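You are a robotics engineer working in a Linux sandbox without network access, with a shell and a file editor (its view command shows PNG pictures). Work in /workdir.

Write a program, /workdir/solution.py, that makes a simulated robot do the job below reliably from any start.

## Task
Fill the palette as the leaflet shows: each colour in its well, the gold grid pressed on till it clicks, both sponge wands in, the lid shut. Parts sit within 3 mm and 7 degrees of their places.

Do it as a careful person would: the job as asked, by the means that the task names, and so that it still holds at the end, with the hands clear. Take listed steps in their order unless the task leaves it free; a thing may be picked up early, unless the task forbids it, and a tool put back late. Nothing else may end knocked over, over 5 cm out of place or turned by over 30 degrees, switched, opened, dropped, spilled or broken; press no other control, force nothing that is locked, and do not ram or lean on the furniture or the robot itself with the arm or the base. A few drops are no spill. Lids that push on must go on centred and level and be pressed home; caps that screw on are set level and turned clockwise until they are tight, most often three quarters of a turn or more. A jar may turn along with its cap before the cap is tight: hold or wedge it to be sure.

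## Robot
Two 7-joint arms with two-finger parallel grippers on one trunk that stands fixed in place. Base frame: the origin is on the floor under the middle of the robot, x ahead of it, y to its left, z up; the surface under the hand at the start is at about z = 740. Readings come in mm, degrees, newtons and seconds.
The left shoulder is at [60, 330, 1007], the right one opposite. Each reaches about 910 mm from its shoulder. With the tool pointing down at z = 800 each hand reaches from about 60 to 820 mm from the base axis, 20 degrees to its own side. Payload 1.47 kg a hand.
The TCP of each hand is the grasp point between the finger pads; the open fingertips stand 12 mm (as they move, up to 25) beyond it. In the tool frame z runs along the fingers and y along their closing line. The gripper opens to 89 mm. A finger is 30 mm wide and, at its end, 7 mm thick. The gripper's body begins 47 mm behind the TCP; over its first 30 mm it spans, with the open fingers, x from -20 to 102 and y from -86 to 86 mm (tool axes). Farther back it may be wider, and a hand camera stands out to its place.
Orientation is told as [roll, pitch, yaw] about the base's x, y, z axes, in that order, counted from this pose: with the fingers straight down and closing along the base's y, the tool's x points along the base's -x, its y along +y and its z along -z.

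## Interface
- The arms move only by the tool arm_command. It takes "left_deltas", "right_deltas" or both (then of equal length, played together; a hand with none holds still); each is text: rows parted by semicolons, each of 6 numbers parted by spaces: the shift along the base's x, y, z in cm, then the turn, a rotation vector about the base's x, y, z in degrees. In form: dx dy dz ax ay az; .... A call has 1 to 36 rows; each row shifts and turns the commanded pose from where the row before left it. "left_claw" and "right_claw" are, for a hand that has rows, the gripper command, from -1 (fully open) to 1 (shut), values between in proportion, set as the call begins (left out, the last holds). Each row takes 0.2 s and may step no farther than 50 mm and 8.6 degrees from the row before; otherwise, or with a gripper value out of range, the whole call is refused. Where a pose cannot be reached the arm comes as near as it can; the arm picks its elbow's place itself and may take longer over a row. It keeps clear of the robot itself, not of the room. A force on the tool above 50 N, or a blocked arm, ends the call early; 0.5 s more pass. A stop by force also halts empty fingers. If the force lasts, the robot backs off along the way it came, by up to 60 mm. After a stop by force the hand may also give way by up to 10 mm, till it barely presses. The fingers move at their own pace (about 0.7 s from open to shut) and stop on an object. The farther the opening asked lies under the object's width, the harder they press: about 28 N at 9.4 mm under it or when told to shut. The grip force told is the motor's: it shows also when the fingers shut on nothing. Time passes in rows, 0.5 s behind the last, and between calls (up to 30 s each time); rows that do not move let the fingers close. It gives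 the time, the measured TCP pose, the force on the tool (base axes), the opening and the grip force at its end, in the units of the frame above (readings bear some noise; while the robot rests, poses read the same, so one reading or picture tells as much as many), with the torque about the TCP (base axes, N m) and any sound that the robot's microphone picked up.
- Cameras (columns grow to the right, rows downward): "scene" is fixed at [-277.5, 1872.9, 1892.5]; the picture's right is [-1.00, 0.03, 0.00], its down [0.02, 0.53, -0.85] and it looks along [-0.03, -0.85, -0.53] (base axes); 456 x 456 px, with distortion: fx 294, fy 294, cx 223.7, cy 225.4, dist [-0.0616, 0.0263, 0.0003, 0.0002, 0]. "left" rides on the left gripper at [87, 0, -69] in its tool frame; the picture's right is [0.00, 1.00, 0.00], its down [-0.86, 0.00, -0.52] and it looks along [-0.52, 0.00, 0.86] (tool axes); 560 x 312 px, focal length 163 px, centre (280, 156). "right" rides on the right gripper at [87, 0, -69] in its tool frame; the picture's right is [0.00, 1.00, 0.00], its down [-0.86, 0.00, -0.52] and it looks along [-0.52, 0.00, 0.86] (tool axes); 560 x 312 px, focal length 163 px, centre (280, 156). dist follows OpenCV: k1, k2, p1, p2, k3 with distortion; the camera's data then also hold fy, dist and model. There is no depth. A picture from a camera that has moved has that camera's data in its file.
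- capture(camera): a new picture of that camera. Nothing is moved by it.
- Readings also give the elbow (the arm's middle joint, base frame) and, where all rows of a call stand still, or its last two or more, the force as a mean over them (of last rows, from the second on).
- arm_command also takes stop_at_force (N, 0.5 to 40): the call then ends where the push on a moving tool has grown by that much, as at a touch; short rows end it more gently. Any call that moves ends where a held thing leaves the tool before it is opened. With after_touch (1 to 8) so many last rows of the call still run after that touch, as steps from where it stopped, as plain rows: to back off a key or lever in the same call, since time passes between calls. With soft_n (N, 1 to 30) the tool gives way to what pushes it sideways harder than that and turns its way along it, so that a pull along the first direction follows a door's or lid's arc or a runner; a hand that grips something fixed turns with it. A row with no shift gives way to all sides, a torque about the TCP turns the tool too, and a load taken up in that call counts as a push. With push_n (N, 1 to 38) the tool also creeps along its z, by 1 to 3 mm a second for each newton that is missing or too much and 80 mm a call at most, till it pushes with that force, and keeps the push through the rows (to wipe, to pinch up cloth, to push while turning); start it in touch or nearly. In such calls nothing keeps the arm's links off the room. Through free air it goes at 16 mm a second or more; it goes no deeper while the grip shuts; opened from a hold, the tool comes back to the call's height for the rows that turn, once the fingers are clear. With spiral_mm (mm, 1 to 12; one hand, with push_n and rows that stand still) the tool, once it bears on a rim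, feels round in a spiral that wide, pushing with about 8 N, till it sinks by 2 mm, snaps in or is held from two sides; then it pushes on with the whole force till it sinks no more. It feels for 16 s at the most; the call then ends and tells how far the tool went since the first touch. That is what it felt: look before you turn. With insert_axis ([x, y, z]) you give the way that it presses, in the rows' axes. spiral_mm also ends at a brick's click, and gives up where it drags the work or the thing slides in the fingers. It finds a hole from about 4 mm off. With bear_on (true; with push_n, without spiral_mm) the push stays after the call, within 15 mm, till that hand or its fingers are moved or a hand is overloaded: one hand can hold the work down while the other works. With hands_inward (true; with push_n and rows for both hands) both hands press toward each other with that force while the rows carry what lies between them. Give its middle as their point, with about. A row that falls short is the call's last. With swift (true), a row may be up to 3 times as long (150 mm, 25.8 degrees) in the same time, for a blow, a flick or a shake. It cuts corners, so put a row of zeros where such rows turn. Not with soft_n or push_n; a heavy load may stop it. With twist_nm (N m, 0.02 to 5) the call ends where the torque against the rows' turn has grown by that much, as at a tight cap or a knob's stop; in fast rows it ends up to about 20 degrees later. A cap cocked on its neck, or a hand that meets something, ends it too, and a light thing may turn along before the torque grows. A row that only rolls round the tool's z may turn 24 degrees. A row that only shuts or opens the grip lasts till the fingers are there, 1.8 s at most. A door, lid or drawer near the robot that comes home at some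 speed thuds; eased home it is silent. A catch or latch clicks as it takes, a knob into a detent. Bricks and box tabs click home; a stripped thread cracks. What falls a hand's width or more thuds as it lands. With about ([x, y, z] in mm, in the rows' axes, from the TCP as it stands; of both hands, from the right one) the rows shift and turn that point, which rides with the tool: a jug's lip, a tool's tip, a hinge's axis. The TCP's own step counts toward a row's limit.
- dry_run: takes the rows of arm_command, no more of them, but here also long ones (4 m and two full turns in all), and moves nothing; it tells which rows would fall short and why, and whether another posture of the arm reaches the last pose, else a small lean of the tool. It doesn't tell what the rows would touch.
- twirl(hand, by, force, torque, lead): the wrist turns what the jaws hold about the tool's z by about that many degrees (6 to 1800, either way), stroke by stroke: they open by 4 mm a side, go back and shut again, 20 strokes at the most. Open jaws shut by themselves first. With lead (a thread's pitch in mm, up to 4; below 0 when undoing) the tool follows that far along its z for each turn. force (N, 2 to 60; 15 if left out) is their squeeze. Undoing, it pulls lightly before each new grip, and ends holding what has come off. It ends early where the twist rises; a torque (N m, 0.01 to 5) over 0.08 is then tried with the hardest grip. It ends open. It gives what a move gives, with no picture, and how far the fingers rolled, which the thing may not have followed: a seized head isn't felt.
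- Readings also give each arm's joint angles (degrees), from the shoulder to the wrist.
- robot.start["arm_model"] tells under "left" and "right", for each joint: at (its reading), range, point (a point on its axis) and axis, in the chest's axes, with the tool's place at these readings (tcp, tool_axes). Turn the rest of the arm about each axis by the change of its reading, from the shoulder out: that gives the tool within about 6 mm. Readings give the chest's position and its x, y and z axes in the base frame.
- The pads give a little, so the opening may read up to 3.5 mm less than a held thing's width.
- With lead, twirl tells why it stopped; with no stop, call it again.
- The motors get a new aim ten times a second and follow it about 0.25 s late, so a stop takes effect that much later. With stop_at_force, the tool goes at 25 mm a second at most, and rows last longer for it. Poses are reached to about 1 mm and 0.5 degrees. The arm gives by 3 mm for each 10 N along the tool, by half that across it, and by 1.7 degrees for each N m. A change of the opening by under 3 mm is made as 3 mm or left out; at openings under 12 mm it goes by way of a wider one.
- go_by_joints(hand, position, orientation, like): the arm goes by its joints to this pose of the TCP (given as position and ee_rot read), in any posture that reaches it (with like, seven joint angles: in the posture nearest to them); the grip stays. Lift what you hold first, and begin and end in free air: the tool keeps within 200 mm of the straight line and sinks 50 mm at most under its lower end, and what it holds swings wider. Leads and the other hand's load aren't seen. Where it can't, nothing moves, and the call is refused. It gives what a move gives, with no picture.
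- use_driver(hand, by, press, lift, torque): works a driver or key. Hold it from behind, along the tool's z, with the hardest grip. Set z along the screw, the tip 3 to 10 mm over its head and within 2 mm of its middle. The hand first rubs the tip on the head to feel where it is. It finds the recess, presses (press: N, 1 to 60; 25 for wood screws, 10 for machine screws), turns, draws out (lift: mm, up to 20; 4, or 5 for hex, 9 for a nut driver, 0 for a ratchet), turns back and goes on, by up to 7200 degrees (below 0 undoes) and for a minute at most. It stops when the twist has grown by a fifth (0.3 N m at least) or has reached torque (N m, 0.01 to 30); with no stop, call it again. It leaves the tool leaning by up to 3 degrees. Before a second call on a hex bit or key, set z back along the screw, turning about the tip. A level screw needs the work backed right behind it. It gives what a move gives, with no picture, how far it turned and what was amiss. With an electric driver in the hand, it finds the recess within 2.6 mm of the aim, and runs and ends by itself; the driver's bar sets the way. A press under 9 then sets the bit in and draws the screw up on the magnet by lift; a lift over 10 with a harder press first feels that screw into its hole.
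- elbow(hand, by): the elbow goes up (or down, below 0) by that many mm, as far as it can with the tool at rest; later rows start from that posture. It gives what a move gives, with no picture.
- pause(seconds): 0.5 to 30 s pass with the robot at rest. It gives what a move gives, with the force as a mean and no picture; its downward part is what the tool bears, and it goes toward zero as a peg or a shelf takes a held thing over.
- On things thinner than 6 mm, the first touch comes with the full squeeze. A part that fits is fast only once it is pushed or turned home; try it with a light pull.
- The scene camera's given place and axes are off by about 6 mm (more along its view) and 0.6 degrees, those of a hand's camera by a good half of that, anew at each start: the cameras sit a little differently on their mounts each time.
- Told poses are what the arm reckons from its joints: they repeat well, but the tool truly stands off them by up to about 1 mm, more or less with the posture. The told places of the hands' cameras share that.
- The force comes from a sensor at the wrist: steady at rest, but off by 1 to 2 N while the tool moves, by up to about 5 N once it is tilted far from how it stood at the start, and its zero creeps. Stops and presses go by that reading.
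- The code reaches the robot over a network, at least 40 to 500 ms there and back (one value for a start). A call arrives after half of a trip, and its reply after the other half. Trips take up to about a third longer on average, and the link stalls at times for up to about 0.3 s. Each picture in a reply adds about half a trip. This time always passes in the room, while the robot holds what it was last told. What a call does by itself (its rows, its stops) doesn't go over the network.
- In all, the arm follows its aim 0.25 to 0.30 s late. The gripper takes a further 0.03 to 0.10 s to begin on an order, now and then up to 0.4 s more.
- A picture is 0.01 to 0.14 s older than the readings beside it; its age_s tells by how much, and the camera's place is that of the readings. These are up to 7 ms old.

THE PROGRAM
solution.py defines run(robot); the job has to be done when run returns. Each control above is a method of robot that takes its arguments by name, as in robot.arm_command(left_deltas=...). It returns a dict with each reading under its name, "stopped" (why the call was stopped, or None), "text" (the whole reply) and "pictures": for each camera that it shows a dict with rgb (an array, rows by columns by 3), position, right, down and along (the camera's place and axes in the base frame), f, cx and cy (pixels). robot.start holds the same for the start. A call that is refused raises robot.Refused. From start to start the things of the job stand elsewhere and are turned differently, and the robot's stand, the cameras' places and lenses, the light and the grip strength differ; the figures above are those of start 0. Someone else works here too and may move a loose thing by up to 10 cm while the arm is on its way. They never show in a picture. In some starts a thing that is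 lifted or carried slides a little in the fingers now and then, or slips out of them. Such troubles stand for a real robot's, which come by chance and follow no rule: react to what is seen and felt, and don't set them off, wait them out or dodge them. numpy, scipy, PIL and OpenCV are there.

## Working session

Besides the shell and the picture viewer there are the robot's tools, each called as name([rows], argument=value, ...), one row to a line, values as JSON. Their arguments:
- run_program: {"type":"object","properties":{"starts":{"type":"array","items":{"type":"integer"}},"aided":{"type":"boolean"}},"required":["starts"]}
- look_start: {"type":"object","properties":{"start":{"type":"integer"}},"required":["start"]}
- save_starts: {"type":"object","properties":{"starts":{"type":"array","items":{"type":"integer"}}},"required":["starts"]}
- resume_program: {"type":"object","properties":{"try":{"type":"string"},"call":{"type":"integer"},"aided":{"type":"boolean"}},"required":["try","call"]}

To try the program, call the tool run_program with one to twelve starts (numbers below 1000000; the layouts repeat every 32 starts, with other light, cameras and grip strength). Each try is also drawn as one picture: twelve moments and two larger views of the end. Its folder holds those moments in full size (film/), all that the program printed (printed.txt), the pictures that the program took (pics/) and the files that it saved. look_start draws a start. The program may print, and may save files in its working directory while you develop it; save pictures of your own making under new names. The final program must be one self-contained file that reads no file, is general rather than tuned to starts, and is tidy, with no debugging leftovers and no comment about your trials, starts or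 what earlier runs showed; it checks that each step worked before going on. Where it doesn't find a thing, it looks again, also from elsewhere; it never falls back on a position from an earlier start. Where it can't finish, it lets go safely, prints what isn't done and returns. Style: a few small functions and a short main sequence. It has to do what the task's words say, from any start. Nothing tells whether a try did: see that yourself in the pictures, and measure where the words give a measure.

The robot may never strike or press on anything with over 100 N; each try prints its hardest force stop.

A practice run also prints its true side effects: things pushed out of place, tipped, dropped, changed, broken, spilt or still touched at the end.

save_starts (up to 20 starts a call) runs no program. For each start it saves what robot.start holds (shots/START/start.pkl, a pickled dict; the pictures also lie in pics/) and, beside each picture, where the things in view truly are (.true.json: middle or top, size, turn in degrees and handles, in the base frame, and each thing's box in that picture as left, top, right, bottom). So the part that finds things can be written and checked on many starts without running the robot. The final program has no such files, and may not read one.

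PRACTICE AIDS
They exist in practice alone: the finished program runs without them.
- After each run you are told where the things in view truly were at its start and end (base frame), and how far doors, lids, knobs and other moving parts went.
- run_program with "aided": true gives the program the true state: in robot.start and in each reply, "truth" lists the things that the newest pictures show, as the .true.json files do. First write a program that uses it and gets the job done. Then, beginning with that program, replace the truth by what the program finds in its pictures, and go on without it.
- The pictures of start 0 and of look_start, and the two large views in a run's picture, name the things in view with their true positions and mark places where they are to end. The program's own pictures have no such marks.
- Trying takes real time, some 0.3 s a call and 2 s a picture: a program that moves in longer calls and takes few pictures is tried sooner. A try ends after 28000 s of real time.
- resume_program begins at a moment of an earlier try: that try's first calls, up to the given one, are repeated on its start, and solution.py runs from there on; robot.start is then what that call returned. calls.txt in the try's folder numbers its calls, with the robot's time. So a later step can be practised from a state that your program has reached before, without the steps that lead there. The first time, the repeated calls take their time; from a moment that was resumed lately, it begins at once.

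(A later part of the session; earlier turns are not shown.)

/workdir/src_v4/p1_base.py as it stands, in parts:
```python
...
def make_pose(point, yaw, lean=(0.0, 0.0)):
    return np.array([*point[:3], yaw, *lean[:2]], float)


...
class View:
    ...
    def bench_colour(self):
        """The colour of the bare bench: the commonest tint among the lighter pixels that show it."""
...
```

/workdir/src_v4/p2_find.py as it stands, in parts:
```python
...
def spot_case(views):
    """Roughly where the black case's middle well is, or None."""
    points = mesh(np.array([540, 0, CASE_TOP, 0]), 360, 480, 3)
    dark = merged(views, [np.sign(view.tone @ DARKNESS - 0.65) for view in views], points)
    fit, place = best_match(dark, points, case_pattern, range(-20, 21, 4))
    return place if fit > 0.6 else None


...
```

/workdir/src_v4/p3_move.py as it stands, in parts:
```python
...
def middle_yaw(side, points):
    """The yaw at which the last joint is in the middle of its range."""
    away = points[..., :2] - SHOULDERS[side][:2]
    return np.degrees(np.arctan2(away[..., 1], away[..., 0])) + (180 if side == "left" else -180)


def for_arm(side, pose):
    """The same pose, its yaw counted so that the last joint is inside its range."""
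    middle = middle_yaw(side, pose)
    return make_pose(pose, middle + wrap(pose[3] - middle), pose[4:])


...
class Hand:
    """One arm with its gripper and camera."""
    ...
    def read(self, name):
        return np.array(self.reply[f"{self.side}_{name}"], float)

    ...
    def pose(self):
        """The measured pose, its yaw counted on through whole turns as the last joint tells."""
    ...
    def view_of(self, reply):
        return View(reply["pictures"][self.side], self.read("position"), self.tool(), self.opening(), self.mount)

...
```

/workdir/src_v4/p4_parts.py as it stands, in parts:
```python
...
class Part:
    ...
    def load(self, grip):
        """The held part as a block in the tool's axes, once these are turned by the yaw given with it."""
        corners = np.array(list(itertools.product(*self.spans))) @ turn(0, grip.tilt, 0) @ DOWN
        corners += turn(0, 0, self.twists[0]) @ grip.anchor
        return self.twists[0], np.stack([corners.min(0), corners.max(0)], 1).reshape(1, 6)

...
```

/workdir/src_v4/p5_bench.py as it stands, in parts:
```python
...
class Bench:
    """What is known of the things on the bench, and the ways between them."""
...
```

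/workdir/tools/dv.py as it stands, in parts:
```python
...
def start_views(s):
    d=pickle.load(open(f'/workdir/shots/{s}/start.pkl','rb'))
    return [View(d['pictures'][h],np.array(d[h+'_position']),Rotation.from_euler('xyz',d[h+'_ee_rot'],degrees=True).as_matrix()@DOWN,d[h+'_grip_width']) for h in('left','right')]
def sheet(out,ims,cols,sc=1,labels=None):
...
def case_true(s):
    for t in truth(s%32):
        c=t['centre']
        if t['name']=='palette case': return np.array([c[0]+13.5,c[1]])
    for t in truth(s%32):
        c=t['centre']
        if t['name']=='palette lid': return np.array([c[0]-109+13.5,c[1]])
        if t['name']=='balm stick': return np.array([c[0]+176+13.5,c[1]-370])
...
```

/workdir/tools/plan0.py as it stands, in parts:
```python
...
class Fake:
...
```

save_starts(starts=[1040,1041,1042,1043,1044,1045,1046,1047,1048,1049,1050,1051,1052,1053,1054,1055,1056,1057,1058,1059])

```text
shots/1040: start.pkl, pics/000_scene.true.json, pics/000_right.true.json, pics/000_left.true.json
shots/1041: start.pkl, pics/000_scene.true.json, pics/000_right.true.json, pics/000_left.true.json
shots/1042: start.pkl, pics/000_scene.true.json, pics/000_right.true.json, pics/000_left.true.json
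shots/1043: start.pkl, pics/000_scene.true.json, pics/000_right.true.json, pics/000_left.true.json
shots/1044: start.pkl, pics/000_scene.true.json, pics/000_right.true.json, pics/000_left.true.json
shots/1045: start.pkl, pics/000_scene.true.json, pics/000_right.true.json, pics/000_left.true.json
shots/1046: start.pkl, pics/000_scene.true.json, pics/000_right.true.json, pics/000_left.true.json
shots/1047: start.pkl, pics/000_scene.true.json, pics/000_right.true.json, pics/000_left.true.json
shots/1048: start.pkl, pics/000_scene.true.json, pics/000_right.true.json, pics/000_left.true.json
shots/1049: start.pkl, pics/000_scene.true.json, pics/000_right.true.json, pics/000_left.true.json
shots/1050: start.pkl, pics/000_scene.true.json, pics/000_right.true.json, pics/000_left.true.json
shots/1051: start.pkl, pics/000_scene.true.json, pics/000_right.true.json, pics/000_left.true.json
shots/1052: start.pkl, pics/000_scene.true.json, pics/000_right.true.json, pics/000_left.true.json
shots/1053: start.pkl, pics/000_scene.true.json, pics/000_right.true.json, pics/000_left.true.json
shots/1054: start.pkl, pics/000_scene.true.json, pics/000_right.true.json, pics/000_left.true.json
shots/1055: start.pkl, pics/000_scene.true.json, pics/000_right.true.json, pics/000_left.true.json
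shots/1056: start.pkl, pics/000_scene.true.json, pics/000_right.true.json, pics/000_left.true.json
shots/1057: start.pkl, pics/000_scene.true.json, pics/000_right.true.json, pics/000_left.true.json
shots/1058: start.pkl, pics/000_scene.true.json, pics/000_right.true.json, pics/000_left.true.json
shots/1059: start.pkl, pics/000_scene.true.json, pics/000_right.true.json, pics/000_left.true.json
```

save_starts(starts=[1060,1061,1062,1063,1064,1065,1066,1067,1068,1069,1070,1071,1072,1073,1074,1075,1076,1077,1078,1079])

```text
shots/1060: start.pkl, pics/000_scene.true.json, pics/000_right.true.json, pics/000_left.true.json
shots/1061: start.pkl, pics/000_scene.true.json, pics/000_right.true.json, pics/000_left.true.json
shots/1062: start.pkl, pics/000_scene.true.json, pics/000_right.true.json, pics/000_left.true.json
shots/1063: start.pkl, pics/000_scene.true.json, pics/000_right.true.json, pics/000_left.true.json
shots/1064: start.pkl, pics/000_scene.true.json, pics/000_right.true.json, pics/000_left.true.json
shots/1065: start.pkl, pics/000_scene.true.json, pics/000_right.true.json, pics/000_left.true.json
shots/1066: start.pkl, pics/000_scene.true.json, pics/000_right.true.json, pics/000_left.true.json
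shots/1067: start.pkl, pics/000_scene.true.json, pics/000_right.true.json, pics/000_left.true.json
shots/1068: start.pkl, pics/000_scene.true.json, pics/000_right.true.json, pics/000_left.true.json
shots/1069: start.pkl, pics/000_scene.true.json, pics/000_right.true.json, pics/000_left.true.json
shots/1070: start.pkl, pics/000_scene.true.json, pics/000_right.true.json, pics/000_left.true.json
shots/1071: start.pkl, pics/000_scene.true.json, pics/000_right.true.json, pics/000_left.true.json
shots/1072: start.pkl, pics/000_scene.true.json, pics/000_right.true.json, pics/000_left.true.json
shots/1073: start.pkl, pics/000_scene.true.json, pics/000_right.true.json, pics/000_left.true.json
shots/1074: start.pkl, pics/000_scene.true.json, pics/000_right.true.json, pics/000_left.true.json
shots/1075: start.pkl, pics/000_scene.true.json, pics/000_right.true.json, pics/000_left.true.json
shots/1076: start.pkl, pics/000_scene.true.json, pics/000_right.true.json, pics/000_left.true.json
shots/1077: start.pkl, pics/000_scene.true.json, pics/000_right.true.json, pics/000_left.true.json
shots/1078: start.pkl, pics/000_scene.true.json, pics/000_right.true.json, pics/000_left.true.json
shots/1079: start.pkl, pics/000_scene.true.json, pics/000_right.true.json, pics/000_left.true.json
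```

save_starts(starts=[1080,1081,1082,1083,1084,1085,1086,1087,1088,1089,1090,1091,1092,1093,1094,1095,1096,1097,1098,1099])

```text
shots/1080: start.pkl, pics/000_scene.true.json, pics/000_right.true.json, pics/000_left.true.json
shots/1081: start.pkl, pics/000_scene.true.json, pics/000_right.true.json, pics/000_left.true.json
shots/1082: start.pkl, pics/000_scene.true.json, pics/000_right.true.json, pics/000_left.true.json
shots/1083: start.pkl, pics/000_scene.true.json, pics/000_right.true.json, pics/000_left.true.json
shots/1084: start.pkl, pics/000_scene.true.json, pics/000_right.true.json, pics/000_left.true.json
shots/1085: start.pkl, pics/000_scene.true.json, pics/000_right.true.json, pics/000_left.true.json
shots/1086: start.pkl, pics/000_scene.true.json, pics/000_right.true.json, pics/000_left.true.json
shots/1087: start.pkl, pics/000_scene.true.json, pics/000_right.true.json, pics/000_left.true.json
shots/1088: start.pkl, pics/000_scene.true.json, pics/000_right.true.json, pics/000_left.true.json
shots/1089: start.pkl, pics/000_scene.true.json, pics/000_right.true.json, pics/000_left.true.json
shots/1090: start.pkl, pics/000_scene.true.json, pics/000_right.true.json, pics/000_left.true.json
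shots/1091: start.pkl, pics/000_scene.true.json, pics/000_right.true.json, pics/000_left.true.json
shots/1092: start.pkl, pics/000_scene.true.json, pics/000_right.true.json, pics/000_left.true.json
shots/1093: start.pkl, pics/000_scene.true.json, pics/000_right.true.json, pics/000_left.true.json
shots/1094: start.pkl, pics/000_scene.true.json, pics/000_right.true.json, pics/000_left.true.json
shots/1095: start.pkl, pics/000_scene.true.json, pics/000_right.true.json, pics/000_left.true.json
shots/1096: start.pkl, pics/000_scene.true.json, pics/000_right.true.json, pics/000_left.true.json
shots/1097: start.pkl, pics/000_scene.true.json, pics/000_right.true.json, pics/000_left.true.json
shots/1098: start.pkl, pics/000_scene.true.json, pics/000_right.true.json, pics/000_left.true.json
shots/1099: start.pkl, pics/000_scene.true.json, pics/000_right.true.json, pics/000_left.true.json
```

```bash
cd /workdir; cat tools/plan0.py; cat tools/truth.py
```

```text
from dv import *
import time
class Fake:
    def __init__(s,st): s.start=st
def bench_for(s):
    st=pickle.load(open(f'/workdir/shots/{s}/start.pkl','rb')); r=Fake(st)
    H={h:Hand(r,h) for h in('left','right')}
    b=Bench(H,np.array([*case_true(s),752,0.])); T=truth(s); w=[]
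    for t in T:
        c=t['centre']
        for p in b.pans:
            if t['name'].startswith(p.name.split()[0]+' col'): p.place=np.array([c[0],c[1],748,t['yaw']],float)
        if t['name']=='gold grid': b.grid.place=np.array([c[0],c[1],748,t['yaw']],float)
        if t['name']=='sponge wand': w.append(np.array([*c,t['yaw']+90],float))
    for a,p in zip(b.wands,w): a.place=p
    b.rest=w; b.leaflet[0]=max(b.case[0]+214,max(p.place[0] for p in b.pans if p.place is not None)+45)
    for h in H.values():
        spot=np.array([340,480 if h.side=='left' else b.case[1]-260,1020]); h.aim=make_pose(spot,middle_yaw(h.side,spot)+(-100 if h.side=='left' else 100))
    return b
if __name__=='__main__':
  for s in map(int,sys.argv[1:]) if sys.argv[1:] else range(32):
    b=bench_for(s); out=[]; t0=time.time(); b.active=b.hands['right']
    hid=[p for p in b.pans if p.place is not None and b.hidden(p)]
    for n,p in enumerate(hid+b.parts):
        if p.place is None: continue
        b.lid=LID_UPRIGHT if n<len(hid) else 111
        for k in range(1 if n<len(hid) else 2):
            for h,g,seat,_ in b.picks(p,p.place):
                if b.way(h,g.pose(h.side,p.place,HOVER),p.approach) is not None: break
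            else: out.append(f'NONE {p.name} {in_local(b.case,p.place)[:2].round()}'); break
            if n<len(hid): seat=None; out.append('*')
            b.active=h; h.aim=g.pose(h.side,p.place,HOVER); h.load=(p,g); h.reply={**h.reply,h.side+'_grip_width':p.width}
            gp=gaps(g.pose(h.side,p.place),hand_blocks(p.approach),b.tall_things())[0]
            tag=h.side[0].upper()+(f'[{p.name[:3]} {in_local(b.case,p.place)[:2].round().astype(int)} t{g.tilt} r{g.roll} s{wrap(g.twist-p.twists[0],90):.0f} g{gp:.0f}{"" if seat else " relay"}]' if g.cost or not seat else '')
            goal=p.goal(b.case)
            if not seat:
                try: put,goal=b.free_spot(h,p,g)
                except Trouble as e: out.append(tag+str(e)); h.load=None; break
            else: put=seat
            p.place=None
            if b.way(h,put.pose(h.side,goal,HOVER)) is None: tag+='NOWAY'
            h.aim=put.pose(h.side,goal,HOVER); h.load=None; p.place=goal; out.append(tag)
            if seat: p.seated=True; break
    print(s,''.join(out),round(time.time()-t0),flush=True)
import json
def truth(s):
    T={}
    for c in('left','right','scene'):
        for t in json.load(open(f'/workdir/shots/{s}/pics/000_{c}.true.json'))['things']:
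            t.pop('box',None)
            T[json.dumps(t)]=t
    return list(T.values())
```

```bash
cd /workdir; cat > tools/t44.py <<'E'
from plan0 import *
np.set_printoptions(precision=0,suppress=True,linewidth=200)
for s in range(1000,1100):
    st=pickle.load(open(f'/workdir/shots/{s}/start.pkl','rb')); r=Fake(st)
    H={h:Hand(r,h) for h in('left','right')}
    V=[h.view_of(st) for h in H.values()]
    c=spot_case(V); tc=case_true(s)
    JL,JR=H['left'].read('joint angles'),H['right'].read('joint angles')
    pl,pr=H['left'].aim,H['right'].aim
    odd=abs(JL[2])>50 or abs(JR[2])>78 or pl[0]>500 or pl[1]>200 or np.linalg.norm((pl-pr)[:2])<300 or min(pl[2],pr[2])<970 or max(abs(JL[4]),abs(JR[4]))>50 or pr[0]<300 or pr[0]>530
    err=None if c is None else np.linalg.norm(c[:2]-tc)
    msg=''
    if c is not None:
        b=Bench(H,c)
        h=H['right']; spot=np.array([340,c[1]-260,1020]); g=for_arm('right',make_pose(spot,middle_yaw('right',spot)+100))
        if b.way(h,g) is None: msg+=' no park'
        h=H['left']
        if b.way(h,for_arm('left',b.pose(*LEFT_STOPS[0])),OPEN) is None: msg+=' no first stop'
    bc=[v.bench_colour() for v in V]
    if odd or err is None or err>8 or msg or min(x.min() for x in bc)<75 or max(x.max() for x in bc)>215: print(s,'err',err if err is None else round(err),pl[:4],JL,pr[:4],JR,*bc,msg)
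E
python tools/t44.py
```

```text
1001 err 3 [ 439.  147. 1046.    0.] [  40.  -12.  -13.  116.   -3.   75. -152.] [ 536. -310. 1004. -360.] [-94. -25.  84. 110.  26.  75. 162.] [169. 173. 179.] [138. 138. 142.] 
1004 err 2 [ 509.   22. 1036.    0.] [  14.   14.   24.   89.   -6.   78. -141.] [ 483. -453. 1023. -360.] [-60. -10.  41. 116.   7.  72. 158.] [161. 155. 152.] [156. 154. 152.] 
1043 err 2 [ 391.   27. 1049.    0.] [  37.   -6.    5.  110.    0.   76. -138.] [ 462. -320. 1061. -360.] [-70. -31.  55. 116.  26.  84. 158.] [159. 154. 146.] [248. 251. 248.] 
1054 err 2 [544.  98. 986.   0.] [   1.   14.   27.   99.   -7.   70. -150.] [ 422. -338. 1012. -360.] [-53. -32.  42. 130.  21.  75. 159.] [149. 150. 151.] [159. 150. 146.] 
1070 err 2 [ 377.  107. 1064.    0.] [  49.  -18.  -12.  119.   -4.   79. -141.] [ 434. -160. 1066.   -0.] [  56.  -15.  -28.  114.   -7.   79. -149.] [170. 164. 163.] [153. 148. 145.] 
1080 err 2 [ 529.   31. 1002.    0.] [   6.   18.   31.   91.  -10.   74. -141.] [ 390. -365. 1063. -360.] [-63. -42.  40. 127.  25.  88. 148.] [156. 159. 162.] [162. 158. 158.] 
1081 err 0 [553.   1. 989.   0.] [  13.   26.   28.   82.  -12.   75. -139.] [ 455. -451. 1007. -360.] [-75. -20.  51. 123.  17.  71. 149.] [157. 159. 152.] [161. 154. 148.] 
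1091 err 8 [ 446.  125. 1004.    0.] [  40.   -8.  -12.  119.   -2.   68. -151.] [ 543. -348. 1028. -360.] [-102.  -28.   84.  104.   29.   80.  156.] [148. 152. 150.] [141. 144. 141.] 
```

```bash
cd /workdir; cat > tools/t45.py <<'E'
from dv import *
ims=[];lab=[]
for s in (1043,1091):
    for v in start_views(s): ims.append(v.rgb); lab.append(s)
sheet('/workdir/view/a.png',ims,2,1.3,lab)
B=np.array([[v.bench_colour().mean() for v in start_views(s)] for s in [*range(32),*range(1000,1100)]]); print(np.sort(B.ravel()).round())
E
python tools/t45.py
```

```text
[100. 114. 115. 118. 119. 119. 120. 120. 121. 122. 124. 124. 125. 125.
 126. 128. 128. 128. 129. 132. 132. 133. 133. 133. 133. 134. 134. 134.
 135. 135. 135. 136. 136. 136. 136. 137. 137. 138. 138. 138. 138. 138.
 138. 139. 139. 139. 139. 139. 139. 140. 140. 140. 140. 140. 140. 141.
 141. 141. 142. 142. 142. 142. 142. 143. 143. 143. 143. 143. 143. 144.
 144. 144. 144. 144. 144. 145. 145. 145. 145. 145. 145. 145. 145. 145.
 146. 146. 146. 146. 146. 146. 147. 147. 147. 147. 147. 147. 147. 147.
 147. 147. 148. 148. 148. 148. 148. 149. 149. 149. 149. 149. 149. 149.
 149. 149. 149. 149. 149. 150. 150. 150. 150. 150. 150. 150. 150. 150.
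 150. 150. 150. 150. 150. 151. 151. 151. 151. 151. 151. 152. 152. 152.
 153. 153. 153. 153. 153. 153. 153. 154. 154. 154. 154. 154. 154. 154.
 154. 154. 154. 154. 154. 154. 154. 154. 155. 155. 155. 155. 155. 155.
 156. 156. 156. 156. 156. 156. 156. 157. 157. 157. 157. 157. 157. 157.
 157. 157. 157. 158. 158. 158. 158. 158. 158. 159. 159. 159. 159. 159.
 159. 159. 159. 159. 159. 160. 160. 160. 161. 161. 161. 161. 161. 161.
 162. 162. 162. 162. 163. 164. 164. 164. 164. 164. 165. 166. 166. 166.
 166. 166. 167. 168. 168. 168. 168. 169. 169. 169. 169. 171. 171. 171.
 172. 172. 172. 173. 174. 174. 174. 175. 175. 176. 177. 177. 177. 177.
 177. 178. 179. 180. 181. 182. 183. 190. 191. 201. 203. 249.]
```

View /workdir/view/a.png

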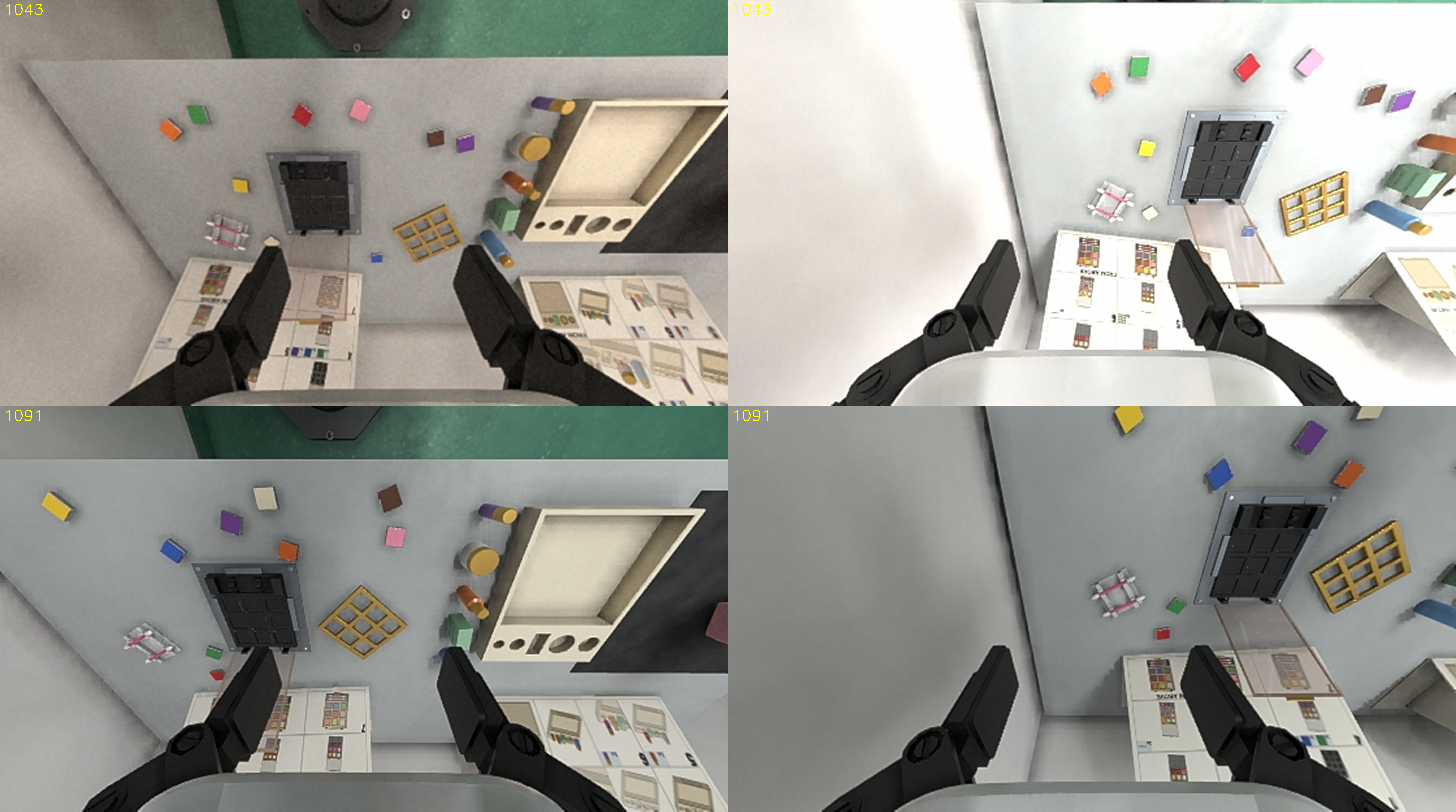

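```bash
cd /workdir; python - <<'E'
import sys; sys.path[:0]=['/workdir/tools']
from dv import *
R=[]
for s in range(1000,1100):
    for v,h in zip(start_views(s),'LR'):
        b=v.bench_colour(); g=v.rgb.mean(2); 
        noise=np.median(np.abs(g-cv2.blur(g,(3,3)))); sharp=np.percentile(np.abs(cv2.Laplacian(cv2.GaussianBlur(g,(0,0),.7),cv2.CV_32F)),99)/b.mean()
        R.append((s,h,round(b.mean()),round(float(np.log(b[0]/b[2])),2),round(float(np.log(b[1]**2/b[0]/b[2])),2),round(float(noise),1),round(float(sharp),3)))
for k,n in ((2,'bright'),(3,'warm'),(4,'green'),(5,'noise'),(6,'sharp')):
    R.sort(key=lambda r:r[k]); print(n,[(r[0],r[1],r[k]) for r in R[:4]],[(r[0],r[1],r[k]) for r in R[-5:]])
E
```

```text
bright [(1045, 'R', 100), (1067, 'R', 115), (1063, 'L', 119), (1090, 'L', 119)] [(1027, 'R', 183), (1062, 'L', 190), (1064, 'R', 191), (1060, 'L', 203), (1043, 'R', 249)]
warm [(1038, 'L', -0.19), (1071, 'L', -0.14), (1045, 'L', -0.13), (1038, 'R', -0.13)] [(1063, 'R', 0.12), (1018, 'R', 0.15), (1063, 'L', 0.16), (1089, 'L', 0.16), (1035, 'R', 0.17)]
green [(1056, 'R', -0.07), (1015, 'R', -0.06), (1036, 'R', -0.05), (1053, 'L', -0.05)] [(1067, 'L', 0.05), (1063, 'L', 0.05), (1033, 'L', 0.06), (1081, 'L', 0.06), (1073, 'L', 0.08)]
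noise [(1000, 'R', 0.4), (1020, 'R', 0.4), (1038, 'R', 0.4), (1028, 'R', 0.4)] [(1065, 'L', 1.5), (1043, 'L', 1.5), (1082, 'L', 1.5), (1060, 'L', 1.6), (1014, 'L', 1.7)]
sharp [(1071, 'R', 0.121), (1024, 'R', 0.136), (1083, 'R', 0.138), (1028, 'R', 0.142)] [(1070, 'L', 0.409), (1041, 'L', 0.411), (1014, 'L', 0.431), (1049, 'L', 0.438), (1000, 'L', 0.441)]
```

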